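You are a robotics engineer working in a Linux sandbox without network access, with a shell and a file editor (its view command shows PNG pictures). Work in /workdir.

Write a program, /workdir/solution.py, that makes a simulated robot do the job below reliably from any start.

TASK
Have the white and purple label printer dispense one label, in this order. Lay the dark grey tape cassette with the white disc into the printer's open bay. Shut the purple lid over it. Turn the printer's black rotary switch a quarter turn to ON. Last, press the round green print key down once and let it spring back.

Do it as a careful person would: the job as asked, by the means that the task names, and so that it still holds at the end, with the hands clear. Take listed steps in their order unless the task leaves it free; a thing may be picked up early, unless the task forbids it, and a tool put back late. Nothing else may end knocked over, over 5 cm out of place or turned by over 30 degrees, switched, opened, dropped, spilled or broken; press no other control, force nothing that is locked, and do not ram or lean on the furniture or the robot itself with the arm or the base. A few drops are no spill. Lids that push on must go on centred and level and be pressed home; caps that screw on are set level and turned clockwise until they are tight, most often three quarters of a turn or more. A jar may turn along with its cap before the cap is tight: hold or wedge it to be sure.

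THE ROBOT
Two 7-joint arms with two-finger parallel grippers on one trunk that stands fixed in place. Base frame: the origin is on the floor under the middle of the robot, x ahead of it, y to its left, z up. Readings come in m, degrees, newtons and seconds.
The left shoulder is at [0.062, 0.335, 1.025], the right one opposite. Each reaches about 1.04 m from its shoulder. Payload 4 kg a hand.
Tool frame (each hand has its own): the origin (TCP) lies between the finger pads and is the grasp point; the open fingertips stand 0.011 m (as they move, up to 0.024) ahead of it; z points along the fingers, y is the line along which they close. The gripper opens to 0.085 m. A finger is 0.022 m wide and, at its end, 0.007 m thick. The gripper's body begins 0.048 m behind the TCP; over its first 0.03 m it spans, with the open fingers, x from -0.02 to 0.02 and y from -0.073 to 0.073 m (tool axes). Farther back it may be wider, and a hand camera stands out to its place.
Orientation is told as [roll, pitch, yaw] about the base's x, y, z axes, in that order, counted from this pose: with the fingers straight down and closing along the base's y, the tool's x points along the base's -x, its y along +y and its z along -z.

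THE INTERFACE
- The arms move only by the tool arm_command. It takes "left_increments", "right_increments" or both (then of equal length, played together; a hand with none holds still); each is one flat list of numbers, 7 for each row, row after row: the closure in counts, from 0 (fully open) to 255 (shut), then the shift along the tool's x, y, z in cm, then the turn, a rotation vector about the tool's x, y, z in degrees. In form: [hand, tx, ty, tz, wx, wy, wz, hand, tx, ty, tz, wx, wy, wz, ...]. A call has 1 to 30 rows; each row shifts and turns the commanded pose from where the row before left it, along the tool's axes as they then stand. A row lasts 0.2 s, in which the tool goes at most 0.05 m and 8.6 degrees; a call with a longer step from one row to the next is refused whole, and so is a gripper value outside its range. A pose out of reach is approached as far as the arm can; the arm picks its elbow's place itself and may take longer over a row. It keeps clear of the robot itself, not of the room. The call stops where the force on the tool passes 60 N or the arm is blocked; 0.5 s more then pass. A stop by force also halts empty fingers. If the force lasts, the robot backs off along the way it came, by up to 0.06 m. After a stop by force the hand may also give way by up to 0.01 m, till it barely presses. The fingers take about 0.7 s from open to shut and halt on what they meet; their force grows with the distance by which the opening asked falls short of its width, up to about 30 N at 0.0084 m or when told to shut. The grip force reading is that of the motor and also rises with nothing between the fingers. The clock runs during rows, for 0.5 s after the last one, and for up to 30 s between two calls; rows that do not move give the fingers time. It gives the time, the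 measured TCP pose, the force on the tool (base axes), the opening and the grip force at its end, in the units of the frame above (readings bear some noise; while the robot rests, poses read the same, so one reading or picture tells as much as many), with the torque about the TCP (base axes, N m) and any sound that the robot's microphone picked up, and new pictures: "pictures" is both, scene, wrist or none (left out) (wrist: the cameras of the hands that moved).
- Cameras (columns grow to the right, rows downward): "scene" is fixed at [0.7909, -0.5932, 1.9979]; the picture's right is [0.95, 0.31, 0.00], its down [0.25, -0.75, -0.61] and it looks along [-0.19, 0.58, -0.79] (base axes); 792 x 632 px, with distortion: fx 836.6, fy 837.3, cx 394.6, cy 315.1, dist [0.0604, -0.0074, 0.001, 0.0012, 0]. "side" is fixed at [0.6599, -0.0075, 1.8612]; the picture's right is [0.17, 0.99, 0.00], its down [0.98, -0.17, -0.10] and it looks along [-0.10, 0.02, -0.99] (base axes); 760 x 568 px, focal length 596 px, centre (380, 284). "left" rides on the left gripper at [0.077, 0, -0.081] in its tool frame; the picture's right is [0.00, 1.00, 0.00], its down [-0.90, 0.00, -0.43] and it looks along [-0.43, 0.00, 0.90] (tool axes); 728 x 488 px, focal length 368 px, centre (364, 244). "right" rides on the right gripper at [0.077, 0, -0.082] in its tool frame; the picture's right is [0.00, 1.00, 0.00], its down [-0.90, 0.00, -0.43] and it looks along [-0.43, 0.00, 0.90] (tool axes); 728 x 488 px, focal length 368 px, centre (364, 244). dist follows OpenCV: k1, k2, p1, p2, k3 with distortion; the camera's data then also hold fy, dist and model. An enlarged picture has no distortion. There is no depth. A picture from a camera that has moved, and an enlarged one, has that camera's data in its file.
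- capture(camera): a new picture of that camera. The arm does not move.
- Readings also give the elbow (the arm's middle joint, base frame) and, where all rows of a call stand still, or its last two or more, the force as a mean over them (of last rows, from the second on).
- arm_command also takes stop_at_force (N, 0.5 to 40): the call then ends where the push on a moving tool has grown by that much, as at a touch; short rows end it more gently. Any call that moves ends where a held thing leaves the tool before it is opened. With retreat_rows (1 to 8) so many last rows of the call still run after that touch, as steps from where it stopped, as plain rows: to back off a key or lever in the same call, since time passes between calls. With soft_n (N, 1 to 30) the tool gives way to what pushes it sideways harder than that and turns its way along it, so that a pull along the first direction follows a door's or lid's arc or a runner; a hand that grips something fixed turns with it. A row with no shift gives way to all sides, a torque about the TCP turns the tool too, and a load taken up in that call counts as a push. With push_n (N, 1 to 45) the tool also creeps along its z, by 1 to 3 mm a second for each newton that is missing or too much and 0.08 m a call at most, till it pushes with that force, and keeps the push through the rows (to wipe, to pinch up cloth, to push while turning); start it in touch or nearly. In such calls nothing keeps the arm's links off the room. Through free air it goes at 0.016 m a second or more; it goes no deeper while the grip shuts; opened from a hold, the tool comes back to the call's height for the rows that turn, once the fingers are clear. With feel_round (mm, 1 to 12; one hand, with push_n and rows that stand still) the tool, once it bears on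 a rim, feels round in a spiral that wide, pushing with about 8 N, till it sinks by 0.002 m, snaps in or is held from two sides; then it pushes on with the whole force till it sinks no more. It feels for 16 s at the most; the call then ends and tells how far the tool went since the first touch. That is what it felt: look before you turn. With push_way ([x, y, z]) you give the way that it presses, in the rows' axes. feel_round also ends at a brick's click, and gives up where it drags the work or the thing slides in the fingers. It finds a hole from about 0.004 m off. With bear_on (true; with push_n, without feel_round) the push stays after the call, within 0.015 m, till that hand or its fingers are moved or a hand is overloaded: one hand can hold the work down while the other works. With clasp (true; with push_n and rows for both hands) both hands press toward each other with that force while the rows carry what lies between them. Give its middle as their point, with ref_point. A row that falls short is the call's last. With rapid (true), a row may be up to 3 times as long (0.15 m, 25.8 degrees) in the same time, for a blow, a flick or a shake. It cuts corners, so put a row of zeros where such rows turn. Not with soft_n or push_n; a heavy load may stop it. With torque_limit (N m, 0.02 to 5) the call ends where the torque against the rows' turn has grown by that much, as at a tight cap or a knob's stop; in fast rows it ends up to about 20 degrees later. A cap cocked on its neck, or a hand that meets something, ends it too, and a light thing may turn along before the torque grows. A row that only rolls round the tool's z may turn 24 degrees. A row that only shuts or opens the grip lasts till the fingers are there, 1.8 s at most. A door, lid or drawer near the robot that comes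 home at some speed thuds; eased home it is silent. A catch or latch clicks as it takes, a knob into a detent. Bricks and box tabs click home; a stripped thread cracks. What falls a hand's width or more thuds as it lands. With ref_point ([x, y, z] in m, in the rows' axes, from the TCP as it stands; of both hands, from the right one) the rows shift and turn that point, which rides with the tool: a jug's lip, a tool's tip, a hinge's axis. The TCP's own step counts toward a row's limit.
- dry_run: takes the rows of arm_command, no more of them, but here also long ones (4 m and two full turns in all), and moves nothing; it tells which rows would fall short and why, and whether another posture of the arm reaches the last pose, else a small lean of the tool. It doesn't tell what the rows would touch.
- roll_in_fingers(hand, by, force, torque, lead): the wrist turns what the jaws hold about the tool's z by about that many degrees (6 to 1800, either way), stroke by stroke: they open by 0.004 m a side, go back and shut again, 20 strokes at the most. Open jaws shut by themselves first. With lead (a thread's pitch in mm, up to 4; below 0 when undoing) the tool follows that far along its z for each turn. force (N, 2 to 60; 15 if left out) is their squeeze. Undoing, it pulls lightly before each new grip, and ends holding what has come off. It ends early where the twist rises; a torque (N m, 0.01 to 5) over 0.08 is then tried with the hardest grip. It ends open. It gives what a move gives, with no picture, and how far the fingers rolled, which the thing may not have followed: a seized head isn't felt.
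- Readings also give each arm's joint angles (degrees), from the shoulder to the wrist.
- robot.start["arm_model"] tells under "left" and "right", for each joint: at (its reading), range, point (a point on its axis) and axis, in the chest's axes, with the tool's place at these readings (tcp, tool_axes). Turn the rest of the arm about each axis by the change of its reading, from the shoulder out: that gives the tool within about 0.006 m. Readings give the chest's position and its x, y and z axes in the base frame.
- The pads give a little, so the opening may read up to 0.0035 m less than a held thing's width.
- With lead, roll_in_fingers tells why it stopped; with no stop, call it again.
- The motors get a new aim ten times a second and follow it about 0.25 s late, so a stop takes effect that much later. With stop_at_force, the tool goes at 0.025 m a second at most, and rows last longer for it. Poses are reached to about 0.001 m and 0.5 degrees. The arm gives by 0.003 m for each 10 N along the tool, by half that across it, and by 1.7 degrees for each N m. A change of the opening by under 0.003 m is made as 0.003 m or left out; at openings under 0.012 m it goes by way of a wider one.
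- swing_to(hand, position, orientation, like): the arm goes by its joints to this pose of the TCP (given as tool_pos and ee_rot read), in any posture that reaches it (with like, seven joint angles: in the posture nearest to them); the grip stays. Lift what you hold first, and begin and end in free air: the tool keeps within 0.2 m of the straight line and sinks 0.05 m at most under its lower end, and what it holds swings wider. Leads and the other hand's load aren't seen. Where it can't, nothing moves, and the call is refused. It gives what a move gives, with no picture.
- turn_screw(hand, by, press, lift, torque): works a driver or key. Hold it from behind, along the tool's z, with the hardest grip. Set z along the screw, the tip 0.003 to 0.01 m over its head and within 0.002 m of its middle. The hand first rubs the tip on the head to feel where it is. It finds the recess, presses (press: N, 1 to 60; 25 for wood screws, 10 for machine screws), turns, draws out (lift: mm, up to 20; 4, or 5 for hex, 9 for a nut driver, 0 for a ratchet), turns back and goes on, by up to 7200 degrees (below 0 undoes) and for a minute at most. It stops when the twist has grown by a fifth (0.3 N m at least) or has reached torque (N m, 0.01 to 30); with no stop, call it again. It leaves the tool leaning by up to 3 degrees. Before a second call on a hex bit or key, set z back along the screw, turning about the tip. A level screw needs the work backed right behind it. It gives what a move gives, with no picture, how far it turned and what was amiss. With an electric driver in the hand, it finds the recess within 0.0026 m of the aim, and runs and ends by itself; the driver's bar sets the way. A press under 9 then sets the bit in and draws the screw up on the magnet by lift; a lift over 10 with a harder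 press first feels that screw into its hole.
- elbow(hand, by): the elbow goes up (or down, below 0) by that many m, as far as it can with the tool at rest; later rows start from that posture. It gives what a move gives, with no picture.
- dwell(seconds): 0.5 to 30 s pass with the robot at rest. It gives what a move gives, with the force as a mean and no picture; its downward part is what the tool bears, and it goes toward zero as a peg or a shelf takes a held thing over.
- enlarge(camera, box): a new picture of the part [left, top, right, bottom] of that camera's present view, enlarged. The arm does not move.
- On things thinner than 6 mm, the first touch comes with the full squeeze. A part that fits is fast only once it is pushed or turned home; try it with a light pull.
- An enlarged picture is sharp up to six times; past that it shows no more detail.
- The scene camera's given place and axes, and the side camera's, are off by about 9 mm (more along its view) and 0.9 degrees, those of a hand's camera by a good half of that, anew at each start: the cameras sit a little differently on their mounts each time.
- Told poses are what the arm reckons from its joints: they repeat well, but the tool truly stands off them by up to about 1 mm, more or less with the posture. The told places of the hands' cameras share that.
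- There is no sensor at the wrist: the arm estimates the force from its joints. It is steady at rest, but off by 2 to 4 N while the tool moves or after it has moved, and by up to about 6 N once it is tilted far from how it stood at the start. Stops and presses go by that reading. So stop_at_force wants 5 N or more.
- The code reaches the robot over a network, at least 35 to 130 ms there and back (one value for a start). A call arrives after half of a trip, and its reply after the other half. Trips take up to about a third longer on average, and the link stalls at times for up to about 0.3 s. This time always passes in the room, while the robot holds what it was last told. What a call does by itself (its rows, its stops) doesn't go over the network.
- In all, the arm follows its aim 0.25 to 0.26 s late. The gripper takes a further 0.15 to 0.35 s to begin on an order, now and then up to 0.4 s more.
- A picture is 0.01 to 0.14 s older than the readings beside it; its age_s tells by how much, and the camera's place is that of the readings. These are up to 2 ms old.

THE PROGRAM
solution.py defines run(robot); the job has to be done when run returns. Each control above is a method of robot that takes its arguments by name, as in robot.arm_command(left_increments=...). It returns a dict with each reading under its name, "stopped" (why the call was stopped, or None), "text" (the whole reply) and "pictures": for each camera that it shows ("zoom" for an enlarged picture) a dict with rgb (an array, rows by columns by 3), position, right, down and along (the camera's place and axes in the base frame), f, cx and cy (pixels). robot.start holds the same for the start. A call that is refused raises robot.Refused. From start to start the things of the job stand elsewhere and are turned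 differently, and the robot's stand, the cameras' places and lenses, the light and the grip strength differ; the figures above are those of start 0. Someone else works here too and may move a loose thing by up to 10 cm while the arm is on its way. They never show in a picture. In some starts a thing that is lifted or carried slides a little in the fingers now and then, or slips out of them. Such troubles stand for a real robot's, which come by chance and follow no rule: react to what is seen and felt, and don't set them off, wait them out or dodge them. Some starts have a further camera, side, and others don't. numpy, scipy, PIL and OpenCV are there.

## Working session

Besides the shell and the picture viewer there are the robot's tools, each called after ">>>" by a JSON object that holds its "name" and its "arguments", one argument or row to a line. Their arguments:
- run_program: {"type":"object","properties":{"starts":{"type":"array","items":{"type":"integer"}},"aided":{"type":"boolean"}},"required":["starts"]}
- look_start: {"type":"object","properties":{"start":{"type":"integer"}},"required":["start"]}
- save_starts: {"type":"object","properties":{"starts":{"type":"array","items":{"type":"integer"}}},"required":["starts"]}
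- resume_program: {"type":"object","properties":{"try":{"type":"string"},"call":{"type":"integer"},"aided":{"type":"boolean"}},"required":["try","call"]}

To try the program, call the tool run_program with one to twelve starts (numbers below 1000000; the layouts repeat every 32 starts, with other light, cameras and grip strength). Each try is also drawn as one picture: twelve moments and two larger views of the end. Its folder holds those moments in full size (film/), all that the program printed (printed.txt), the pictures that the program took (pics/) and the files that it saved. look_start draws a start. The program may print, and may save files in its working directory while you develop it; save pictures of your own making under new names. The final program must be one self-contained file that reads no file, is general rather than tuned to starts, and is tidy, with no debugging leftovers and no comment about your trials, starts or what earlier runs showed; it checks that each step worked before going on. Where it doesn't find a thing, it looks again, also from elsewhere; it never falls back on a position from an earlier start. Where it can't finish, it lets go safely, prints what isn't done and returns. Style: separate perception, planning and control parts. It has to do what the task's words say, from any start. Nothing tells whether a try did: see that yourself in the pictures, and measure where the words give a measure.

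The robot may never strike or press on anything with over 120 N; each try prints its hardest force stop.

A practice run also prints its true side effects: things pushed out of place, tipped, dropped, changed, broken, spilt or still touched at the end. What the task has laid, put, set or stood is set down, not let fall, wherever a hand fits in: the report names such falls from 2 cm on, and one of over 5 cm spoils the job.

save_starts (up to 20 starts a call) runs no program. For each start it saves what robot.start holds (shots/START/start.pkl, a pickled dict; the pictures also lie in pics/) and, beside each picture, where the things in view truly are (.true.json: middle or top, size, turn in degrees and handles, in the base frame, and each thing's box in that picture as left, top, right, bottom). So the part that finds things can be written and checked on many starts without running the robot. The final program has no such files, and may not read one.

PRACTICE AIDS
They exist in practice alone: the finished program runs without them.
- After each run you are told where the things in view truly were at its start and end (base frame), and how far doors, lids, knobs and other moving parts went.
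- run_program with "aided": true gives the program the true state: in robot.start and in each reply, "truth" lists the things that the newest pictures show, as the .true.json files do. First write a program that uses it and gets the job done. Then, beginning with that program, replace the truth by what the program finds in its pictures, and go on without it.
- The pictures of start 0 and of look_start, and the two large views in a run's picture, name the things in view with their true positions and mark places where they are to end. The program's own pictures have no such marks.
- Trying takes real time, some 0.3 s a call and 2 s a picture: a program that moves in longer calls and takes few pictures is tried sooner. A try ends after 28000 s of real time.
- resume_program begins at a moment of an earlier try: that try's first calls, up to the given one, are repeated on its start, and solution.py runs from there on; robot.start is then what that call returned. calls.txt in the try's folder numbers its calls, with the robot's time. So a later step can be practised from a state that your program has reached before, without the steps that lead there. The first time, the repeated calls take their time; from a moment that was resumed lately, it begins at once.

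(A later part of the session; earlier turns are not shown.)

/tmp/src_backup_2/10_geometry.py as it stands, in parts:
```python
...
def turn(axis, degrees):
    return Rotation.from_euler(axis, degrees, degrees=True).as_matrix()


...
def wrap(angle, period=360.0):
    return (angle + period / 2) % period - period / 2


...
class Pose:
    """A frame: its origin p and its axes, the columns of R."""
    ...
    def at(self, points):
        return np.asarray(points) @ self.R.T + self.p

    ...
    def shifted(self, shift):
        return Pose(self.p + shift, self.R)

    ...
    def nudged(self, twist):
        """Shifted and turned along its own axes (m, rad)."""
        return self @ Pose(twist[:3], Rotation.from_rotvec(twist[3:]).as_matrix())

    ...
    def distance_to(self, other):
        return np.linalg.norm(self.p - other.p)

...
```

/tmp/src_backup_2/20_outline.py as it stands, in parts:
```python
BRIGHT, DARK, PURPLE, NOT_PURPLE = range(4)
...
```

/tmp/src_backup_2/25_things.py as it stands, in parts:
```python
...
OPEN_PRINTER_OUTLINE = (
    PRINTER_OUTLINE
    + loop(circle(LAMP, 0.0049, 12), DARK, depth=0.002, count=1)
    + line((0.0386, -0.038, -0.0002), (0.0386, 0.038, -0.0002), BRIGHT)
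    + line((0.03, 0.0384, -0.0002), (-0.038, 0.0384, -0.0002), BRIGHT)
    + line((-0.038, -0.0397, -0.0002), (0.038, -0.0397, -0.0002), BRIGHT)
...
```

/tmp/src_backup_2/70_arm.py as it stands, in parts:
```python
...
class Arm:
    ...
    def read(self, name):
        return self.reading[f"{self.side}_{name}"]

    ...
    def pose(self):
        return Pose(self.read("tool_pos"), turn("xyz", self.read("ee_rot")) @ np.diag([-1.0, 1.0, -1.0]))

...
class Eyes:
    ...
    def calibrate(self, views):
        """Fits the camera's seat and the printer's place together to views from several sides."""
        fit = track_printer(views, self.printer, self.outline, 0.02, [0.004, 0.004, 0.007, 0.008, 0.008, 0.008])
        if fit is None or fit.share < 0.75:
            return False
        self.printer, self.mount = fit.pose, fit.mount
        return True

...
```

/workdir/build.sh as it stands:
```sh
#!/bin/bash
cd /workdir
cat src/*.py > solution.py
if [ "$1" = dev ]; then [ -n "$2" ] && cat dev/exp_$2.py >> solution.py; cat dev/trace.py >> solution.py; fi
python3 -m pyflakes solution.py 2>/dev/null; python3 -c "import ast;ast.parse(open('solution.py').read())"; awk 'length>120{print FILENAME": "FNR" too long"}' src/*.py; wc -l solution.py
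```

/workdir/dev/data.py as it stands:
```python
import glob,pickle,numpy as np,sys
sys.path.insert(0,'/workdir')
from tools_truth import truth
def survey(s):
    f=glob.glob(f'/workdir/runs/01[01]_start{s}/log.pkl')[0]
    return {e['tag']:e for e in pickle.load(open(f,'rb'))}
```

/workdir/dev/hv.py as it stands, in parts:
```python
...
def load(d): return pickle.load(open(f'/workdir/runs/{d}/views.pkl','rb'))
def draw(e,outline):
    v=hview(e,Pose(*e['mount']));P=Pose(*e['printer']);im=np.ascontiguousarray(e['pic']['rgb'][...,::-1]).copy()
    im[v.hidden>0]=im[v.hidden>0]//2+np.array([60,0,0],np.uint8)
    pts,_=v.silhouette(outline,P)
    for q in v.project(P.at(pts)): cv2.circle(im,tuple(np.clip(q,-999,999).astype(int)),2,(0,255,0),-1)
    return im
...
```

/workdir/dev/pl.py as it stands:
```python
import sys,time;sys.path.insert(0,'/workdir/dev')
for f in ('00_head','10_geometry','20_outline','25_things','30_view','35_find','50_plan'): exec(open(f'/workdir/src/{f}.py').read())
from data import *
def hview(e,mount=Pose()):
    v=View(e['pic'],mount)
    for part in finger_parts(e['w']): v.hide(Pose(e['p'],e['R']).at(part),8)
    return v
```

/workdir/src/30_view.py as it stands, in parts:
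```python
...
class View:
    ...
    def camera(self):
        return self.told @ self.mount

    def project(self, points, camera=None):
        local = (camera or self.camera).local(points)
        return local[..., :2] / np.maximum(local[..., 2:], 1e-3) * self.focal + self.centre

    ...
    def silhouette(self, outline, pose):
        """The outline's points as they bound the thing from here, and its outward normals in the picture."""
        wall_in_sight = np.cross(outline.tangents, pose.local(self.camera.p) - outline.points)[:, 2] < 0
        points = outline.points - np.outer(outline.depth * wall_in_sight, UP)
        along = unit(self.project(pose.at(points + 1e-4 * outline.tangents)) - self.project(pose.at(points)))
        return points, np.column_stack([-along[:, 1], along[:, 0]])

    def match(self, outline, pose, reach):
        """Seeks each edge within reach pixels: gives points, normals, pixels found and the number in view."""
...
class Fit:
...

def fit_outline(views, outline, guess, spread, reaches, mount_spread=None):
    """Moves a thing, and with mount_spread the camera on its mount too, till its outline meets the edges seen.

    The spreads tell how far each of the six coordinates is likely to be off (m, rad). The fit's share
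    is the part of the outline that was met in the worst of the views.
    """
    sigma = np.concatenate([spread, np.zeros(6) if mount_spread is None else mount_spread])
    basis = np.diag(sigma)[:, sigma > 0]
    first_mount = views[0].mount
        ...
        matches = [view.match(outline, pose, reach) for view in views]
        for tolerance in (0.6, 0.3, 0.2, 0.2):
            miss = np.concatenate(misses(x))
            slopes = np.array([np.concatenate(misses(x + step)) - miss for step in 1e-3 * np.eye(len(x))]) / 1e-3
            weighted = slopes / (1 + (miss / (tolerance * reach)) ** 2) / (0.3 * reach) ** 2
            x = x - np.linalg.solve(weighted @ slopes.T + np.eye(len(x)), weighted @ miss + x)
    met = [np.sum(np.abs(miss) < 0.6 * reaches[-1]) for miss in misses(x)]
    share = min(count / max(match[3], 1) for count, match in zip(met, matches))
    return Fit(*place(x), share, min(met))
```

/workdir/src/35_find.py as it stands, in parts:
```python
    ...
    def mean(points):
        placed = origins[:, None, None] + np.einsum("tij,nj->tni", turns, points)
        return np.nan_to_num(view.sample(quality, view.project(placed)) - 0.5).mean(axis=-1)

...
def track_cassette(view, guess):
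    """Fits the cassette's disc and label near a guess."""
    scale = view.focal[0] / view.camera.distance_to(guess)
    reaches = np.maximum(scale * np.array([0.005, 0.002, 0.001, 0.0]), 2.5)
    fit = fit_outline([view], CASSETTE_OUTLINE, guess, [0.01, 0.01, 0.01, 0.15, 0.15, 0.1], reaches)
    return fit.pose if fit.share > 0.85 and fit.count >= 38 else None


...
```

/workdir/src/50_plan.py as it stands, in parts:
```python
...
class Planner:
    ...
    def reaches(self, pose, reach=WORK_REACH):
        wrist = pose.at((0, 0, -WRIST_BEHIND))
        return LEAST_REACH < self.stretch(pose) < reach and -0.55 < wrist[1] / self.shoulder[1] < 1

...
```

```bash
cd /workdir && cat dev/hv.py; cat dev/marg.py; grep -h -B1 torque runs/021_start42/trace.txt | cut -c1-200 | head -40
```

```text
from pl import *
import pickle
def load(d): return pickle.load(open(f'/workdir/runs/{d}/views.pkl','rb'))
def draw(e,outline):
    v=hview(e,Pose(*e['mount']));P=Pose(*e['printer']);im=np.ascontiguousarray(e['pic']['rgb'][...,::-1]).copy()
    im[v.hidden>0]=im[v.hidden>0]//2+np.array([60,0,0],np.uint8)
    pts,_=v.silhouette(outline,P)
    for q in v.project(P.at(pts)): cv2.circle(im,tuple(np.clip(q,-999,999).astype(int)),2,(0,255,0),-1)
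    return im
if __name__=='__main__':
    ims=[]
    for d in ('015_start18','015_start19'):
        for e in load(d):
            if 'approach' in e['where']: ims.append(draw(e,OPEN_PRINTER_OUTLINE if e['where'].startswith(('load','shut')) else PRINTER_OUTLINE));print(d,e['where'])
    ims=[ims[i] for i in (0,1,4,5,6,7)]
    cv2.imwrite('/workdir/v/hover.png',np.vstack([np.hstack(ims[i:i+2]) for i in (0,2,4)]))
from hv import *
import glob,re
for d in sorted(sum((glob.glob(f'/workdir/runs/{a}_*') for a in sys.argv[1:]),[])):
    d=d.split('/')[-1];V=load(d);o=dict(cas=[],sw=[],lamp=[],lab=[],lid=[],stand=[],yaw=[],flat=[])
    for e in V:
        w=e['where'];T={t['name']:t for t in e['truth'] or []}
        if not e['printer'] or w.startswith('survey'):continue
        v=hview(e,Pose(*e['mount']));P=Pose(*e['printer']);out=OPEN_PRINTER_OUTLINE if w.startswith('load') else PRINTER_OUTLINE
        c=T.get('tape cassette')
        if c and w.startswith('load') and ('inspect' not in w or 'seat' in w) and 'approach' not in w:
            g=Pose(c['centre'],turn('z',c['yaw']));scale = v.focal[0] / v.camera.distance_to(g)
            f=fit_outline([v],CASSETTE_OUTLINE,g,[0.01,0.01,0.01,0.15,0.15,0.1],np.maximum(scale*np.array([0.005,0.002,0.001,0.0]),2.5));o['cas'].append((round(f.share,2),int(f.count)))
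            if 'seat' in w:o['flat'].append(round(1e3*track_printer([v],P,out).pose.local(f.pose.at(CASSETTE_BODY))[:,2].max(),1))
        if 'approach' in w:
            if w.startswith('shut'):out=OPEN_PRINTER_OUTLINE
            scale=v.focal[0]/v.camera.distance_to(P);f=fit_outline([v],out,P,[0.003,0.003,0,0,0,0.02],(max(0.004*scale,4),4,2.5));o['stand'].append((f.share,1e3*f.pose.distance_to(P)))
        if 'inspect' in w and w.startswith(('turn','print')):
            P=track_printer([v],P,out).pose
            ring=v.sample(v.grey,v.project(P.at(SWITCH_PIVOT+circle((0,0,SWITCH_TOP),0.007,60))));wh=np.clip(v.grey/np.nanmax(ring,initial=.02),0,1)
            o['sw'].append(pattern_scores(v,wh,SWITCH_PATTERN,P.at([SWITCH_PIVOT]),P.R@turn('z',np.arange(-60.,61)[:,None]))[0].max())
            l,k=(np.mean(v.sample(v.grey,v.project(P.at(p)))) for p in (circle(LAMP,.002,4),circle(LAMP,.011,8)));o['lamp'].append(l/k)
            pu,gr=(v.sample(im,v.project(P.at(TRAY))) for im in (v.purpleness,v.grey));bare=np.median(gr[pu>.5]);o['lab'].append(np.mean((pu<.3)&(gr>2*bare)))
            o['lid'].append(np.mean(v.sample(v.purpleness,v.project(P.at(SHUT_LID)))>.5))
            if w.startswith('turn'):o['yaw'].append((round(P.yaw,1),int(switch_bearing(v,P))))
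    print(d[4:],f"cas {min(c[0] for c in o['cas'])}/{min(c[1] for c in o['cas'])} flat {o['flat'][-1]} stand {min(s[0] for s in o['stand']):.2f}/{max(s[1] for s in o['stand']):.1f} sw {min(o['sw']):.2f} lamp {o['lamp'][0]:.2f}>{o['lamp'][-1]:.2f} label {o['lab'][-2]:.2f}>{o['lab'][-1]:.2f} lid {min(o['lid']):.2f}",' '.join(f'{a}/{b}' for a,b in o['yaw']))
103 t143.6 turn_switch/open_to r1 [0.7291, 0.0468, 1.0537] az-15.6 t35.3 F [-1.2, -0.3, 0.6] w 0.0451 q [23, 35, -4, 66, 12, 44, -16] el [0.29, 0.24, 1.37] 
      torque [0.01, -0.33, 0.15]
104 t146.7 turn_switch/approach/go/travel r12 [0.822, -0.0281, 1.0048] az19.6 t52.2 F [0.3, -0.4, -1.8] w 0.0451 q [46, 64, 26, 31, 23, 60, -66] el [0.33, 0.06, 1.21] 
      torque [0.28, -0.18, 0.29]
105 t147.4 turn_switch/approach/view/view r1 [0.8218, -0.0283, 1.0045] az19.5 t52.2 F [-0.6, -0.5, -0.9] w 0.0451 q [46, 64, 26, 31, 23, 60, -66] el [0.33, 0.06, 1.21] 
      torque [0.15, -0.29, 0.29]
--
106 t150.1 turn_switch/travel r6 [0.822, -0.0283, 0.9734] az19.4 t52.2 F [-1.1, 0.2, -2.4] w 0.0451 q [46, 65, 27, 35, 23, 56, -69] el [0.33, 0.06, 1.2] 
      torque [0.14, -0.47, 0.29]
107 t152.3 turn_switch/open_to r1 [0.8218, -0.0281, 0.9734] az19.6 t52.0 F [-0.1, 0.4, -3.5] w 0.0099 q [46, 65, 27, 34, 23, 56, -69] el [0.33, 0.06, 1.2] 
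      torque [-0.02, -0.56, 0.19]
108 t154.7 turn_switch r9 [0.8226, -0.022, 0.9736] az-15.2 t52.1 F [0.1, 0.9, -4.2] w 0.0099 q [31, 49, 6, 67, 28, 15, -39] el [0.33, 0.17, 1.3] 
      torque [-0.03, -0.27, -0.05]
109 t157.3 turn_switch/open_to r1 [0.8225, -0.022, 0.9727] az-15.2 t52.0 F [0.0, 1.0, -1.6] w 0.0448 q [31, 49, 6, 67, 28, 15, -39] el [0.34, 0.17, 1.3] 
      torque [-0.08, -0.36, 0.16]
110 t158.3 turn_switch/lift r2 [0.8212, -0.0219, 1.0044] az-15.3 t52.2 F [1.1, 0.1, -0.3] w 0.0448 q [30, 47, 3, 65, 28, 19, -36] el [0.33, 0.18, 1.31] 
      torque [0.04, -0.25, 0.15]
--
114 t165.0 turn_switch/open_to r1 [0.7286, 0.047, 1.0533] az-15.3 t35.4 F [-0.1, -2.5, -1.5] w 0.0448 q [19, 36, -12, 66, 19, 45, -21] el [0.29, 0.25, 1.37] 
      torque [0.27, -0.26, 0.38]
115 t168.1 turn_switch/approach/go/travel r12 [0.8233, -0.0217, 1.0064] az-14.5 t37.3 F [0.7, 0.4, -0.8] w 0.0448 q [25, 55, -9, 38, 20, 52, -20] el [0.37, 0.19, 1.27] 
      torque [-0.03, -0.09, 0.18]
116 t168.9 turn_switch/approach/view/view r1 [0.8233, -0.0214, 1.0063] az-14.5 t37.4 F [1.2, 0.4, -0.9] w 0.0448 q [25, 55, -9, 38, 20, 51, -20] el [0.37, 0.19, 1.27] 
      torque [0.0, -0.07, 0.07]
--
117 t170.7 turn_switch/travel r6 [0.8232, -0.0218, 0.9762] az-14.5 t37.4 F [0.5, 1.6, -0.9] w 0.0445 q [25, 56, -8, 43, 20, 47, -22] el [0.38, 0.19, 1.26] 
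      torque [-0.15, -0.14, 0.12]
118 t172.6 turn_switch/open_to r1 [0.8232, -0.0218, 0.9764] az-14.5 t37.4 F [0.5, 1.5, -0.7] w 0.0099 q [25, 56, -8, 43, 20, 47, -22] el [0.38, 0.19, 1.26] 
      torque [-0.29, -0.4, 0.07]
119 t175.0 turn_switch r9 [0.8265, -0.0165, 0.9767] az-47.0 t37.1 F [0.8, -0.2, -0.4] w 0.0099 q [10, 61, -32, 34, 13, 54, 25] el [0.42, 0.27, 1.23]  heard: click
      torque [-0.03, 0.03, -0.01]
120 t176.5 turn_switch/open_to r1 [0.8266, -0.0166, 0.9767] az-47.1 t37.1 F [2.6, -0.8, -0.5] w 0.0445 q [10, 61, -32, 34, 13, 54, 25] el [0.42, 0.27, 1.23] 
      torque [-0.01, 0.02, -0.14]
121 t177.7 turn_switch/lift r3 [0.826, -0.0175, 1.0068] az-47.1 t37.1 F [0.1, -2.9, -1.1] w 0.0448 q [12, 61, -31, 29, 12, 59, 25] el [0.42, 0.26, 1.23] 
      torque [0.25, -0.33, 0.25]
```

```bash
cd /workdir/dev && cat pl.py | head -40; cat > c44.py <<'E'
from hv import *
V=load('021_start44')
S=[e for e in V if e['where'].startswith('survey')]
print([(e['n'],e['where']) for e in S])
ims=[draw(e,OPEN_PRINTER_OUTLINE) for e in S[1:6]]
e=dict(S[0]);e['printer']=S[1]['printer'];ims.append(draw(e,OPEN_PRINTER_OUTLINE))
cv2.imwrite('/workdir/v/c44.png',np.vstack([np.hstack(ims[i:i+2]) for i in (0,2,4)]))
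print([e['pic'].get('age_s') for e in S])
E
python3 c44.py; cd ..; sed -n 90,130p runs/021_start44/trace.txt | cut -c1-200
```

```text
import sys,time;sys.path.insert(0,'/workdir/dev')
for f in ('00_head','10_geometry','20_outline','25_things','30_view','35_find','50_plan'): exec(open(f'/workdir/src/{f}.py').read())
from data import *
def hview(e,mount=Pose()):
    v=View(e['pic'],mount)
    for part in finger_parts(e['w']): v.hide(Pose(e['p'],e['R']).at(part),8)
    return v
[(5, 'survey/look_at'), (7, 'survey'), (9, 'survey'), (11, 'survey'), (13, 'survey'), (15, 'survey'), (19, 'survey/look_at'), (21, 'survey'), (23, 'survey'), (25, 'survey'), (27, 'survey'), (29, 'survey'), (34, 'survey/look_at'), (36, 'survey'), (38, 'survey'), (40, 'survey'), (42, 'survey'), (44, 'survey')]
[0.08, 0.097, 0.073, 0.093, 0.097, 0.083, 0.086, 0.092, 0.079, 0.083, 0.082, 0.069, 0.069, 0.096, 0.085, 0.079, 0.069, 0.092]
      > cassette [0.6659, 0.1339, 0.8856] yaw 90.8 slope 1.2
53 t89.2 load_cassette/pick/travel r12 [0.6664, 0.1335, 0.9092] az0.2 t31.0 F [-1.3, -1.9, 3.3] w 0.0852 q [50, 40, 43, 94, -35, 27, 6] el [0.24, 0.12, 1.34] 
54 t89.9 load_cassette/pick/travel r1 [0.6657, 0.1328, 0.9067] az0.2 t31.0 F [-1.7, -3.0, 2.7] w 0.0852 q [50, 40, 43, 95, -35, 27, 6] el [0.24, 0.12, 1.34] 
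55 t90.7 load_cassette/pick/confirm/view r1 [0.6659, 0.1328, 0.9071] az0.2 t31.0 F [-1.9, -3.0, 2.9] w 0.0852 q [50, 40, 43, 95, -35, 27, 6] el [0.24, 0.12, 1.34] 
      T cassette [0.703, 0.176, 0.888] 0 92.0; bay [0.83, 0.06, 0.92]  -90.0; lid 110.0; switch 0.0; key -0.0
      > cassette [0.7034, 0.1762, 0.8858] yaw 90.3 slope 1.3
56 t92.1 let_go/release r4 [0.6549, 0.1333, 0.9644] az0.3 t31.0 F [-0.5, -0.4, 2.2] w 0.0852 q [55, 36, 51, 92, -32, 35, 4] el [0.21, 0.13, 1.36] 
57 t95.1 load_cassette/inspect_printer/look_at/go r12 [0.7251, 0.0446, 1.0534] az-15.6 t35.3 F [-0.4, -1.7, 2.0] w 0.0852 q [47, 38, 43, 68, -32, 47, 11] el [0.24, 0.14, 1.35] 
58 t95.8 load_cassette/inspect_printer/look_at/view r1 [0.7249, 0.0445, 1.0536] az-15.6 t35.4 F [-0.5, -1.8, 2.1] w 0.0852 q [47, 38, 43, 68, -32, 47, 11] el [0.24, 0.14, 1.35] 
      T cassette [0.703, 0.176, 0.888] 0 92.0; bay [0.83, 0.06, 0.92]  -90.0; lid 110.0; switch 0.0; key -0.0
      > track_printer [0.8292, 0.0579, 0.9388] yaw -1.2 slope 0.0 share 1.00 n 217
59 t98.9 load_cassette/seek_cassette/look_at/go r12 [0.6363, 0.187, 1.0319] az-9.0 t25.3 F [0.4, -1.3, 2.0] w 0.0852 q [45, 27, 46, 87, -27, 50, 16] el [0.2, 0.2, 1.4] 
60 t99.6 load_cassette/seek_cassette/look_at/view r1 [0.6364, 0.1869, 1.0314] az-9.1 t25.2 F [0.6, -1.8, 1.9] w 0.0852 q [45, 27, 46, 87, -27, 50, 16] el [0.2, 0.2, 1.4] 
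      T cassette [0.703, 0.176, 0.888] 0 92.0; bay [0.83, 0.06, 0.92]  -90.0; lid 110.0; switch 0.0; key -0.0
      > cassette [0.7023, 0.1751, 0.8852] yaw 90.6 slope 1.7
61 t102.6 load_cassette/pick/go/travel r12 [0.6923, 0.1747, 0.964] az0.5 t31.1 F [0.1, -1.0, 0.9] w 0.0852 q [46, 38, 47, 88, -34, 36, 10] el [0.25, 0.15, 1.36] 
62 t103.4 load_cassette/pick/confirm/view r1 [0.6921, 0.1746, 0.9645] az0.3 t31.1 F [0.0, -1.0, 0.9] w 0.0852 q [46, 38, 47, 88, -34, 36, 10] el [0.24, 0.15, 1.36] 
      T cassette [0.703, 0.176, 0.888] 0 92.0; bay [0.83, 0.06, 0.92]  -90.0; lid 110.0; switch 0.0; key -0.0
      > cassette [0.7027, 0.1762, 0.8857] yaw 90.6 slope 1.3
63 t106.4 load_cassette/pick/travel r12 [0.7028, 0.1761, 0.9072] az0.3 t31.1 F [-0.2, -3.2, 1.9] w 0.0852 q [42, 42, 41, 90, -38, 29, 13] el [0.28, 0.14, 1.33] 
64 t107.1 load_cassette/pick/confirm/view r1 [0.7027, 0.1759, 0.9076] az0.3 t31.1 F [-0.1, -3.0, 1.9] w 0.0852 q [42, 42, 41, 90, -38, 29, 13] el [0.28, 0.15, 1.34] 
      T cassette [0.703, 0.176, 0.888] 0 92.0; bay [0.83, 0.06, 0.92]  -90.0; lid 110.0; switch 0.0; key -0.0
      > cassette [0.7023, 0.1769, 0.886] yaw 90.6 slope 0.6
65 t109.1 load_cassette/pick/open_to r1 [0.7029, 0.1759, 0.9082] az0.3 t31.1 F [0.5, -3.1, 4.0] w 0.062 q [42, 42, 41, 90, -38, 29, 13] el [0.28, 0.15, 1.34] 
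66 t110.0 load_cassette/pick/lift r2 [0.7022, 0.1754, 0.9259] az0.3 t31.1 F [-0.1, -1.0, 2.8] w 0.062 q [43, 41, 42, 89, -37, 31, 12] el [0.27, 0.15, 1.34] 
67 t110.8 load_cassette/pick/check_hold/view r1 [0.7026, 0.1755, 0.9255] az0.3 t31.1 F [0.0, -1.3, 2.8] w 0.062 q [43, 41, 42, 89, -37, 31, 12] el [0.27, 0.15, 1.34] 
      T cassette [0.704, 0.177, 0.906] 0 92.0; bay [0.83, 0.06, 0.92]  -90.0; lid 110.0; switch 0.0; key -0.0
      > cassette [0.7027, 0.1777, 0.9033] yaw 90.4 slope 0.6
68 t113.8 load_cassette/lay_into_bay/carry/go r12 [0.6643, 0.0587, 0.9275] az-1.3 t31.1 F [1.9, -2.0, 3.5] w 0.062 q [58, 44, 48, 87, -32, 34, -3] el [0.22, 0.08, 1.33] 
69 t114.9 load_cassette/lay_into_bay/hold_at/carry r3 [0.6633, 0.0586, 0.9554] az-1.3 t31.0 F [-0.7, -2.7, -0.3] w 0.062 q [60, 42, 51, 84, -31, 39, -4] el [0.21, 0.09, 1.33] 
70 t115.7 load_cassette/lay_into_bay/hold_at/check_hold r1 [0.6635, 0.0588, 0.9552] az-1.3 t31.0 F [-0.6, -2.7, -0.3] w 0.062 q [59, 42, 51, 84, -31, 39, -4] el [0.21, 0.09, 1.33] 
      T cassette [0.664, 0.06, 0.935] 0 90.0; bay [0.83, 0.06, 0.92]  -90.0; lid 110.0; switch 0.0; key -0.0
      > cassette [0.6633, 0.0608, 0.9333] yaw 89.0 slope 0.4
      > printer_stands_at True
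71 t118.2 load_cassette/lay_into_bay/carry/go r9 [0.7468, 0.0566, 0.9555] az-2.0 t31.1 F [-2.1, -1.4, 1.5] w 0.062 q [48, 50, 48, 66, -34, 47, -4] el [0.28, 0.09, 1.29] 
72 t119.3 load_cassette/lay_into_bay/carry/go r3 [0.7462, 0.0568, 0.9808] az-1.4 t30.8 F [0.1, -1.3, 1.3] w 0.062 q [48, 49, 49, 63, -32, 51, -5] el [0.28, 0.1, 1.3] 
73 t121.7 load_cassette/lay_into_bay/hold_at/carry r9 [0.8287, 0.0546, 0.9806] az-1.5 t30.8 F [0.6, -0.7, -0.2] w 0.062 q [36, 60, 46, 35, -34, 63, -10] el [0.36, 0.12, 1.23] 
74 t122.4 load_cassette/lay_into_bay/hold_at/carry r1 [0.8296, 0.056, 0.9808] az-1.5 t30.8 F [0.7, -2.7, 0.0] w 0.062 q [35, 60, 46, 35, -34, 63, -10] el [0.36, 0.12, 1.23] 
75 t123.2 load_cassette/lay_into_bay/hold_at/check_hold r1 [0.8297, 0.056, 0.981] az-1.5 t30.9 F [0.8, -2.9, 0.5] w 0.062 q [35, 60, 46, 35, -34, 63, -10] el [0.36, 0.12, 1.23] 
      T cassette [0.83, 0.057, 0.961] 0 90.0; bay [0.83, 0.06, 0.92]  -90.0; lid 110.0; switch 0.0; key -0.0
      > cassette [0.8296, 0.0577, 0.9591] yaw 88.7 slope 0.2
```

View /workdir/v/c44.png

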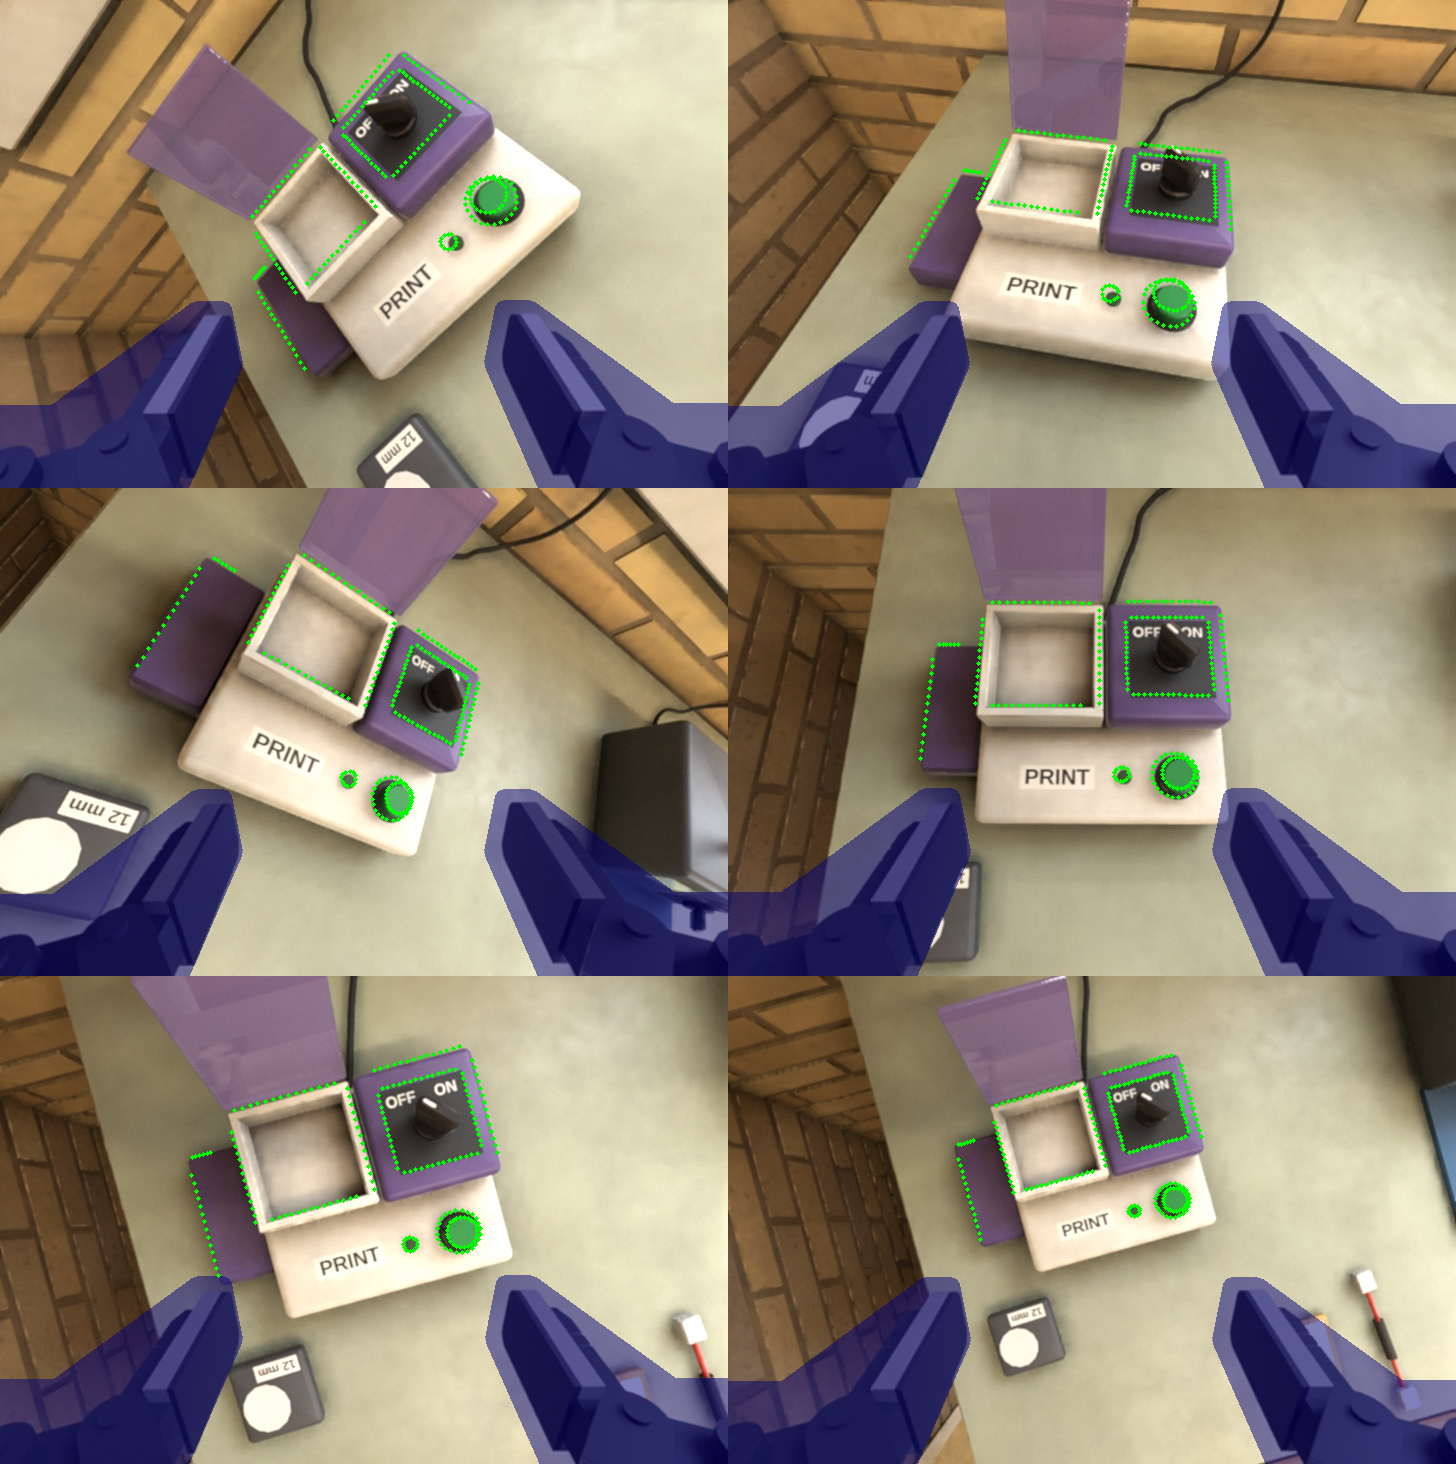

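```bash
cd /workdir/dev && cat > c44b.py <<'E'
from hv import *
V=load('021_start44')
S=[e for e in V if e['where'].startswith('survey')]
MS=[0.004, 0.004, 0.007, 0.008, 0.008, 0.008]
O=OPEN_PRINTER_OUTLINE
def rep(views,fit):
    print(' pose',fit.pose.p.round(4),round(fit.pose.yaw,2),'mount',(1e3*fit.mount.p).round(1),Rotation.from_matrix(fit.mount.R).as_rotvec(degrees=True).round(2),'share',round(fit.share,2))
    for v in views:
        v.mount=fit.mount
        f=fit_outline([v],O,fit.pose,[0.003,0.003,0.003,0.01,0.01,0.01],(5,4,2.5))
        pts,_=v.silhouette(O,fit.pose)
        d=v.project(f.pose.at(pts))-v.project(fit.pose.at(pts))
        print('    ',round(f.share,2),'px shift',d.mean(0).round(2),'sd',d.std(0).round(2))
for k in (1,7,13):
    views=[hview(e) for e in S[k:k+5]];g=Pose(*S[k]['printer'])
    spread=[.02,.02,.02,0,0,.1]
    scale=views[0].focal[0]/views[0].camera.distance_to(g);reaches=np.maximum(scale*np.array([0.012,0.006,0.003]),2.5)
    r=fit_outline(views,O[O.shade>=PURPLE],g,spread,reaches,MS);rep(views,r)
    f=fit_outline(views,O,r.pose,spread,(4,2.5),MS);rep(views,f)
    print([ (e['pic']['f'],e['pic']['cx'],e['pic']['cy']) for e in S[k:k+1]])
E
python3 c44b.py
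```

```text
 pose [0.8301 0.0575 0.9387] -0.75 mount [-4.2  0.1  4.4] [-0.11  0.7   0.46] share 0.94
     0.98 px shift [ 0.36 -0.25] sd [0.13 0.11]
     0.95 px shift [-0.08 -0.12] sd [0.26 0.19]
     0.98 px shift [0.78 0.38] sd [0.27 0.32]
     1.0 px shift [-0.29 -0.1 ] sd [0.09 0.1 ]
     0.97 px shift [-1.68  0.58] sd [0.45 0.54]
 pose [0.8299 0.0575 0.9391] -0.67 mount [-4.4 -0.5  3.6] [-0.28  0.75  0.41] share 0.6
     0.98 px shift [ 0.41 -0.18] sd [0.21 0.15]
     0.95 px shift [-0.09  0.09] sd [0.19 0.15]
     0.98 px shift [0.54 0.37] sd [0.2  0.14]
     1.0 px shift [-0.36 -0.09] sd [0.06 0.06]
     0.97 px shift [-1.84  0.46] sd [0.39 0.48]
[(368.5, 364.0, 244.0)]
 pose [0.8301 0.0574 0.9389] -0.91 mount [-4.3  0.3  4.1] [-0.06  0.75  0.61] share 0.93
     0.98 px shift [ 0.39 -0.2 ] sd [0.11 0.16]
     0.95 px shift [ 0.19 -0.35] sd [0.22 0.21]
     0.97 px shift [0.57 0.44] sd [0.21 0.33]
     1.0 px shift [-0.56  0.12] sd [0.14 0.18]
     0.97 px shift [-1.64  0.45] sd [0.45 0.53]
 pose [0.8298 0.0573 0.9393] -0.88 mount [-4.5 -0.3  3.2] [-0.23  0.8   0.62] share 0.6
     0.98 px shift [ 0.39 -0.1 ] sd [0.16 0.19]
     0.95 px shift [ 0.2  -0.12] sd [0.15 0.2 ]
     0.97 px shift [0.36 0.34] sd [0.17 0.17]
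     1.0 px shift [-0.62  0.06] sd [0.06 0.11]
     0.97 px shift [-1.82  0.21] sd [0.4  0.47]
[(368.5, 364.0, 244.0)]
 pose [0.83   0.0577 0.9384] -1.03 mount [-4.3  0.9  4.5] [0.01 0.8  0.76] share 0.92
     0.99 px shift [ 0.43 -0.16] sd [0.15 0.17]
     0.95 px shift [ 0.21 -0.39] sd [0.28 0.26]
     0.97 px shift [1.   0.86] sd [0.31 0.46]
     1.0 px shift [-0.62 -0.03] sd [0.12 0.15]
     0.97 px shift [-1.22  0.43] sd [0.44 0.57]
 pose [0.8299 0.0576 0.9388] -1.37 mount [-5.6  0.2  3.8] [-0.18  1.07  1.15] share 0.83
     0.99 px shift [ 0.49 -0.1 ] sd [0.22 0.3 ]
     0.95 px shift [ 0.25 -0.1 ] sd [0.27 0.34]
     0.97 px shift [0.92 0.83] sd [0.34 0.35]
     1.0 px shift [-0.53 -0.05] sd [0.1  0.07]
     0.97 px shift [-1.18  0.2 ] sd [0.51 0.56]
[(368.5, 364.0, 244.0)]
```

```bash
cd /workdir && cp -r src /tmp/src_backup_3 && python3 - <<'E'
p='src/30_view.py';s=open(p).read()
a=s.index('def fit_outline');
new='''def fit_outline(views, outline, guess, spread, reaches, calibrating=False):
    """Moves a thing till its outline meets the edges seen; spread tells how far off the guess may be (m, rad).

    In calibrating, the camera moves on its mount too, and in each view by what the arm's pose may be off.
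    The fit's share is the part of the outline that was met in the worst of the views.
    """
    sigma = np.concatenate([spread, calibrating * np.append(MOUNT_SPREAD, np.full(3 * len(views), ARM_SPREAD))])
    basis = np.diag(sigma)[:, sigma > 0]
    first_mount = views[0].mount
    x = np.zeros(basis.shape[1])

    def place(values):
        thing, camera, arm = np.split(basis @ values, [6, 12])
        mount = first_mount.nudged(camera)
        for view, shift in zip(views, arm.reshape(-1, 3)):
            view.mount = mount.shifted(shift)
        return guess.nudged(thing), mount

    def misses(values):
        pose, _ = place(values)
        return [np.sum((view.project(pose.at(points)) - pixels) * normals, axis=1)
                for view, (points, normals, pixels, _) in zip(views, matches)]

    for reach in reaches:
        pose, _ = place(x)
        matches = [view.match(outline, pose, reach) for view in views]
        for tolerance in (0.6, 0.3, 0.2, 0.2):
            miss = np.concatenate(misses(x))
            slopes = np.array([np.concatenate(misses(x + step)) - miss for step in 1e-3 * np.eye(len(x))]) / 1e-3
            weighted = slopes / (1 + (miss / (tolerance * reach)) ** 2) / (0.3 * reach) ** 2
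            x = x - np.linalg.solve(weighted @ slopes.T + np.eye(len(x)), weighted @ miss + x)
    met = [np.sum(np.abs(miss) < 0.6 * reaches[-1]) for miss in misses(x)]
    share = min(count / max(match[3], 1) for count, match in zip(met, matches))
    return Fit(*place(x), share, min(met))
'''
rest=s[a:]
print(rest[rest.index('return Fit'):][:300])
E
grep -n "project(.*,.*camera\|mount_spread\|def project" src/*.py
```

```text
return Fit(*place(x), share, min(met))



src/30_view.py:28:    def project(self, points, camera=None):
src/30_view.py:86:def fit_outline(views, outline, guess, spread, reaches, mount_spread=None):
src/30_view.py:87:    """Moves a thing, and with mount_spread the camera on its mount too, till its outline meets the edges seen.
src/30_view.py:92:    sigma = np.concatenate([spread, np.zeros(6) if mount_spread is None else mount_spread])
src/35_find.py:40:def track_printer(views, guess, outline, height_spread=0.0, mount_spread=None):
src/35_find.py:45:    rough = fit_outline(views, outline[outline.shade >= PURPLE], guess, spread, reaches, mount_spread)
src/35_find.py:46:    fit = fit_outline(views, outline, rough.pose, spread, (4, 2.5), mount_spread)
```

```bash
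cd /workdir && ls runs/*/views.pkl | sed 's/.*runs.//;s/.views.pkl//' | tr '\n' ' '; cat dev/acc.py; sed -n 1,12p src/30_view.py
```

```text
012_start1 013_start0 013_start15 013_start17 013_start2 013_start5 013_start7 014_start10 014_start11 014_start12 014_start13 014_start14 014_start3 014_start4 014_start6 014_start8 014_start9 015_start16 015_start18 015_start19 016_start15 016_start5 017_start0 017_start1 017_start10 017_start12 017_start2 017_start3 017_start7 017_start8 017_start9 018_start0 018_start1 018_start12 018_start2 018_start3 018_start7 018_start8 019_start32 019_start33 019_start34 019_start35 019_start36 019_start37 019_start38 019_start39 019_start40 019_start41 019_start47 019_start50 020_start0 020_start1 020_start12 020_start3 020_start7 020_start8 021_start42 021_start43 021_start44 021_start45 021_start46 021_start48 021_start49 021_start51 021_start69 021_start79 import sys,re,glob,numpy as np
rows=[]
for d in sorted(sum((glob.glob(f'/workdir/runs/{a}*') for a in sys.argv[1:]),[])):
    L=open(d+'/trace.txt').read().split('\n');w='';ev=[]
    for l in L:
        m=re.match(r'(\d+) t([\d.]+) (\S*) r',l)
        if m:w=m[3]
        if l.startswith('      T'):
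            m=re.search(r'cassette (\[.*?\]) (\S+)',l);tc=np.array(eval(m[1])) if m else None;sl=m and m[2]
            m=re.search(r'bay (\[.*?\])',l);tb=np.array(eval(m[1]))+[0,0,.02] if m else tb if 'tb' in dir() else None
        m=re.match(r'\s+> (cassette|track_printer) (\[.*?\])',l)
        if m and w.startswith('load'):
            k='hold' if 'lay_into' in w else 'insp' if 'inspect' in w and 'seat' not in w else 'seek' if 'seek' in w else None
            if k and tc is not None:ev.append((k,m[1],np.array(eval(m[2]))-(tc if m[1]=='cassette' else tb),tc-tb,sl))
    g=lambda k,n:[e for e in ev if e[0]==k and e[1]==n]
    r=[g('insp','track_printer')[-1][2],g('hold','track_printer')[0][2],g('hold','track_printer')[-1][2],g('hold','cassette')[-2][2],g('hold','cassette')[-1][3],g('seek','cassette')[-1][3]]
    rows.append(np.array(r)*1e3);print(d.split('/')[-1],' '.join(str(x.round(1)) for x in rows[-1]),g('seek','cassette')[-1][4],len(g('hold','track_printer')))
np.set_printoptions(precision=1,suppress=True);print('insp, fore, over, cas, placed, released');print(np.mean(rows,0).tolist().__repr__()[:0],np.mean(rows,0).T,np.std(rows,0).T,sep='\n')
# ---------------------------------------------------------------- perception


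class View:
    """A picture in linear light and without distortion, with the camera that took it."""

    def __init__(self, picture, mount=Pose()):
        rgb = (np.asarray(picture["rgb"], np.float32) / 255) ** 2.2
        self.focal = np.array([picture["f"], picture.get("fy", picture["f"])])
        self.centre = np.array([picture["cx"], picture["cy"]])
        if picture.get("dist") is not None:
            matrix = np.vstack([np.column_stack([np.diag(self.focal), self.centre]), UP])
```

```bash
cd /workdir && python3 - <<'E'
p='src/30_view.py';s=open(p).read()
a=s.index('def fit_outline');
new='''def fit_outline(views, outline, guess, spread, reaches, calibrating=False):
    """Moves a thing till its outline meets the edges seen; spread tells how far off the guess may be (m, rad).

    In calibrating, the camera moves on its mount too, and in each view by what the arm's pose may be off.
    The fit's share is the part of the outline that was met in the worst of the views.
    """
    sigma = np.concatenate([spread, calibrating * np.append(MOUNT_SPREAD, np.full(3 * len(views), ARM_SPREAD))])
    basis = np.diag(sigma)[:, sigma > 0]
    first_mount = views[0].mount
    x = np.zeros(basis.shape[1])

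    def place(values):
        thing, camera, arm = np.split(basis @ values, [6, 12])
        mount = first_mount.nudged(camera)
        return guess.nudged(thing), mount, [view.told @ mount.shifted(shift)
                                            for view, shift in zip(views, arm.reshape(-1, 3))]

    def misses(values):
        pose, _, cameras = place(values)
        return [np.sum((view.project(pose.at(points), camera) - pixels) * normals, axis=1)
                for view, camera, (points, normals, pixels, _) in zip(views, cameras, matches)]

    for reach in reaches:
        pose, _, cameras = place(x)
        matches = [view.match(outline, pose, camera, reach) for view, camera in zip(views, cameras)]
        for tolerance in (0.6, 0.3, 0.2, 0.2):
            miss = np.concatenate(misses(x))
            slopes = np.array([np.concatenate(misses(x + step)) - miss for step in 1e-3 * np.eye(len(x))]) / 1e-3
            weighted = slopes / (1 + (miss / (tolerance * reach)) ** 2) / (0.3 * reach) ** 2
            x = x - np.linalg.solve(weighted @ slopes.T + np.eye(len(x)), weighted @ miss + x)
    met = [np.sum(np.abs(miss) < 0.6 * reaches[-1]) for miss in misses(x)]
    share = min(count / max(match[3], 1) for count, match in zip(met, matches))
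    return Fit(*place(x)[:2], share, min(met))


'''
# simpler variant: the views carry their mounts
new=new.replace('''        return guess.nudged(thing), mount, [view.told @ mount.shifted(shift)
                                            for view, shift in zip(views, arm.reshape(-1, 3))]
''','''        for view, shift in zip(views, arm.reshape(-1, 3)):
            view.mount = mount.shifted(shift)
        return guess.nudged(thing), mount
''').replace('''        pose, _, cameras = place(values)
        return [np.sum((view.project(pose.at(points), camera) - pixels) * normals, axis=1)
                for view, camera, (points, normals, pixels, _) in zip(views, cameras, matches)]
''','''        pose, _ = place(values)
        return [np.sum((view.project(pose.at(points)) - pixels) * normals, axis=1)
                for view, (points, normals, pixels, _) in zip(views, matches)]
''').replace('''        pose, _, cameras = place(x)
        matches = [view.match(outline, pose, camera, reach) for view, camera in zip(views, cameras)]
''','''        pose, _ = place(x)
        matches = [view.match(outline, pose, reach) for view in views]
''').replace('*place(x)[:2]','*place(x)').replace('''    def place(values):
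''','''    def place(values):
        """Sets the views' cameras to these values, and gives the thing's pose and the mount."""
''')
s=s[:a]+new
s=s.replace('''perception


class View''','''perception

MOUNT_SPREAD = [0.004, 0.004, 0.007, 0.008, 0.008, 0.008]
ARM_SPREAD = 0.0005


class View''').replace('''    def project(self, points, camera=None):
        local = (camera or self.camera).local(points)''','''    def project(self, points):
        local = self.camera.local(points)''')
open(p,'w').write(s)
p='src/35_find.py';s=open(p).read()
s=s.replace('mount_spread=None','calibrating=False').replace('mount_spread','calibrating');open(p,'w').write(s)
p='src/80_job.py'
for p in ('src/70_arm.py','src/80_job.py'):
    s=open(p).read()
    s=s.replace('0.02, [0.004, 0.004, 0.007, 0.008, 0.008, 0.008])','0.02, calibrating=True)');open(p,'w').write(s)
E
grep -n "calibrating" src/*.py | cut -c1-150
cat > dev/cal.py <<'E'
from hv import *
import glob,hv,pl
from multiprocessing import Pool
O=OPEN_PRINTER_OUTLINE
def one(d):
    V=load(d);S=[e for e in V if e['where']=='survey'][:5]
    if len(S)<5 or not S[0]['truth']: return None
    T={t['name']:t for t in S[0]['truth']};b=T['label printer cassette bay'];tp=np.array(b.get('centre',b.get('top')))+[0,0,.02]
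    out=[]
    for arm in (1e-6,0.0003,0.0005,0.0008):
        pl.ARM_SPREAD=arm
        views=[hview(e) for e in S];g=Pose(*S[0]['printer'])
        spread=[.02,.02,.02,0,0,.1]
        scale=views[0].focal[0]/views[0].camera.distance_to(g);reaches=np.maximum(scale*np.array([0.012,0.006,0.003]),2.5)
        r=fit_outline(views,O[O.shade>=PURPLE],g,spread,reaches,True)
        f=fit_outline(views,O,r.pose,spread,(4,2.5),True)
        ce=[]
        for e in V:
            c={t['name']:t for t in e['truth'] or []}.get('tape cassette')
            if c and 'pick' in e['where'] and c.get('tilt',0)<3:
                p=track_cassette(hview(e,f.mount),Pose(c['centre'],turn('z',c['yaw'])))
                if p: ce.append(np.append(1e3*(p.p-c['centre']),wrap(p.yaw-c['yaw'])))
        out.append([f.share,*(1e3*(f.pose.p-tp)),f.pose.yaw,*(np.mean(ce,0) if ce else [np.nan]*4)])
    return d,out
if __name__=='__main__':
    D=[p.split('/')[-2] for p in sorted(glob.glob('/workdir/runs/*/views.pkl'))]
    D=[d for d in D if d[:3] in ('013','014','015','019','021')]
    with Pool(8) as P: R=[r for r in P.map(one,D) if r]
    A=np.array([r[1] for r in R]);np.set_printoptions(precision=2,suppress=True,linewidth=160)
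    print(len(R),'share | printer xyz yaw | cassette xyz yaw')
    print('min share',A[:,:,0].min(0));print('mean\n',np.nanmean(A,0),'\nsd\n',np.nanstd(A,0),'\nmax\n',np.nanmax(np.abs(A-np.nanmean(A,0)),0))
    for d,o in R:
        if o[0][0]<.9: print(d,np.array(o))
E
cd dev && nproc && time OMP_NUM_THREADS=1 python3 cal.py
```

```text
src/30_view.py:89:def fit_outline(views, outline, guess, spread, reaches, calibrating=False):
src/30_view.py:92:    In calibrating, the camera moves on its mount too, and in each view by what the arm's pose may be off.
src/30_view.py:95:    sigma = np.concatenate([spread, calibrating * np.append(MOUNT_SPREAD, np.full(3 * len(views), ARM_SPREAD))])
src/35_find.py:40:def track_printer(views, guess, outline, height_spread=0.0, calibrating=False):
src/35_find.py:45:    rough = fit_outline(views, outline[outline.shade >= PURPLE], guess, spread, reaches, calibrating)
src/35_find.py:46:    fit = fit_outline(views, outline, rough.pose, spread, (4, 2.5), calibrating)
src/70_arm.py:129:        fit = track_printer(views, self.printer, self.outline, 0.02, calibrating=True)
2
41 share | printer xyz yaw | cassette xyz yaw
min share [0.6  0.91 0.91 0.91]
mean
 [[ 0.93  0.07  0.07 -0.17  0.07  0.69  0.09 -0.41 -0.02]
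 [ 0.94  0.11  0.02 -0.14  0.09  0.69 -0.06 -0.4   0.01]
 [ 0.94  0.12  0.02 -0.14  0.1   0.7  -0.08 -0.41  0.02]
 [ 0.94  0.13  0.02 -0.14  0.1   0.7  -0.08 -0.41  0.02]] 
sd
 [[0.05 0.84 0.88 0.44 0.34 0.92 0.83 0.5  0.41]
 [0.01 0.75 0.85 0.43 0.13 0.86 0.81 0.49 0.28]
 [0.01 0.73 0.84 0.44 0.12 0.85 0.83 0.5  0.27]
 [0.01 0.73 0.84 0.44 0.12 0.84 0.84 0.5  0.27]] 
max
 [[0.32 2.05 2.61 1.28 0.74 2.72 2.84 1.65 0.93]
 [0.03 1.68 2.5  1.27 0.29 2.23 3.22 1.56 0.56]
 [0.03 1.63 2.48 1.27 0.31 2.22 3.3  1.54 0.54]
 [0.03 1.61 2.46 1.29 0.32 2.23 3.33 1.54 0.53]]
019_start50 [[ 0.88  0.45 -0.34  0.35  0.6   1.43 -1.23  0.08  0.3 ]
 [ 0.95  0.95 -0.35  0.23  0.08  1.22 -0.32 -0.12 -0.24]
 [ 0.95  0.98 -0.34  0.25  0.06  1.23 -0.28 -0.09 -0.28]
 [ 0.95  0.97 -0.33  0.27  0.05  1.2  -0.27 -0.09 -0.27]]
021_start44 [[ 0.6  -0.1  -2.54 -0.93 -0.67 -0.14 -0.27 -2.05 -0.74]
 [ 0.95 -0.08 -2.48 -0.88 -0.2   0.17 -1.26 -1.96 -0.3 ]
 [ 0.95 -0.11 -2.46 -0.87 -0.13  0.17 -1.36 -1.95 -0.23]
 [ 0.95 -0.12 -2.44 -0.87 -0.1   0.17 -1.4  -1.95 -0.2 ]]
real	0m26.721s
user	0m47.617s
sys	0m4.044s
```

```bash
cd /workdir && ./build.sh dev
```

```text
1250 solution.py
```

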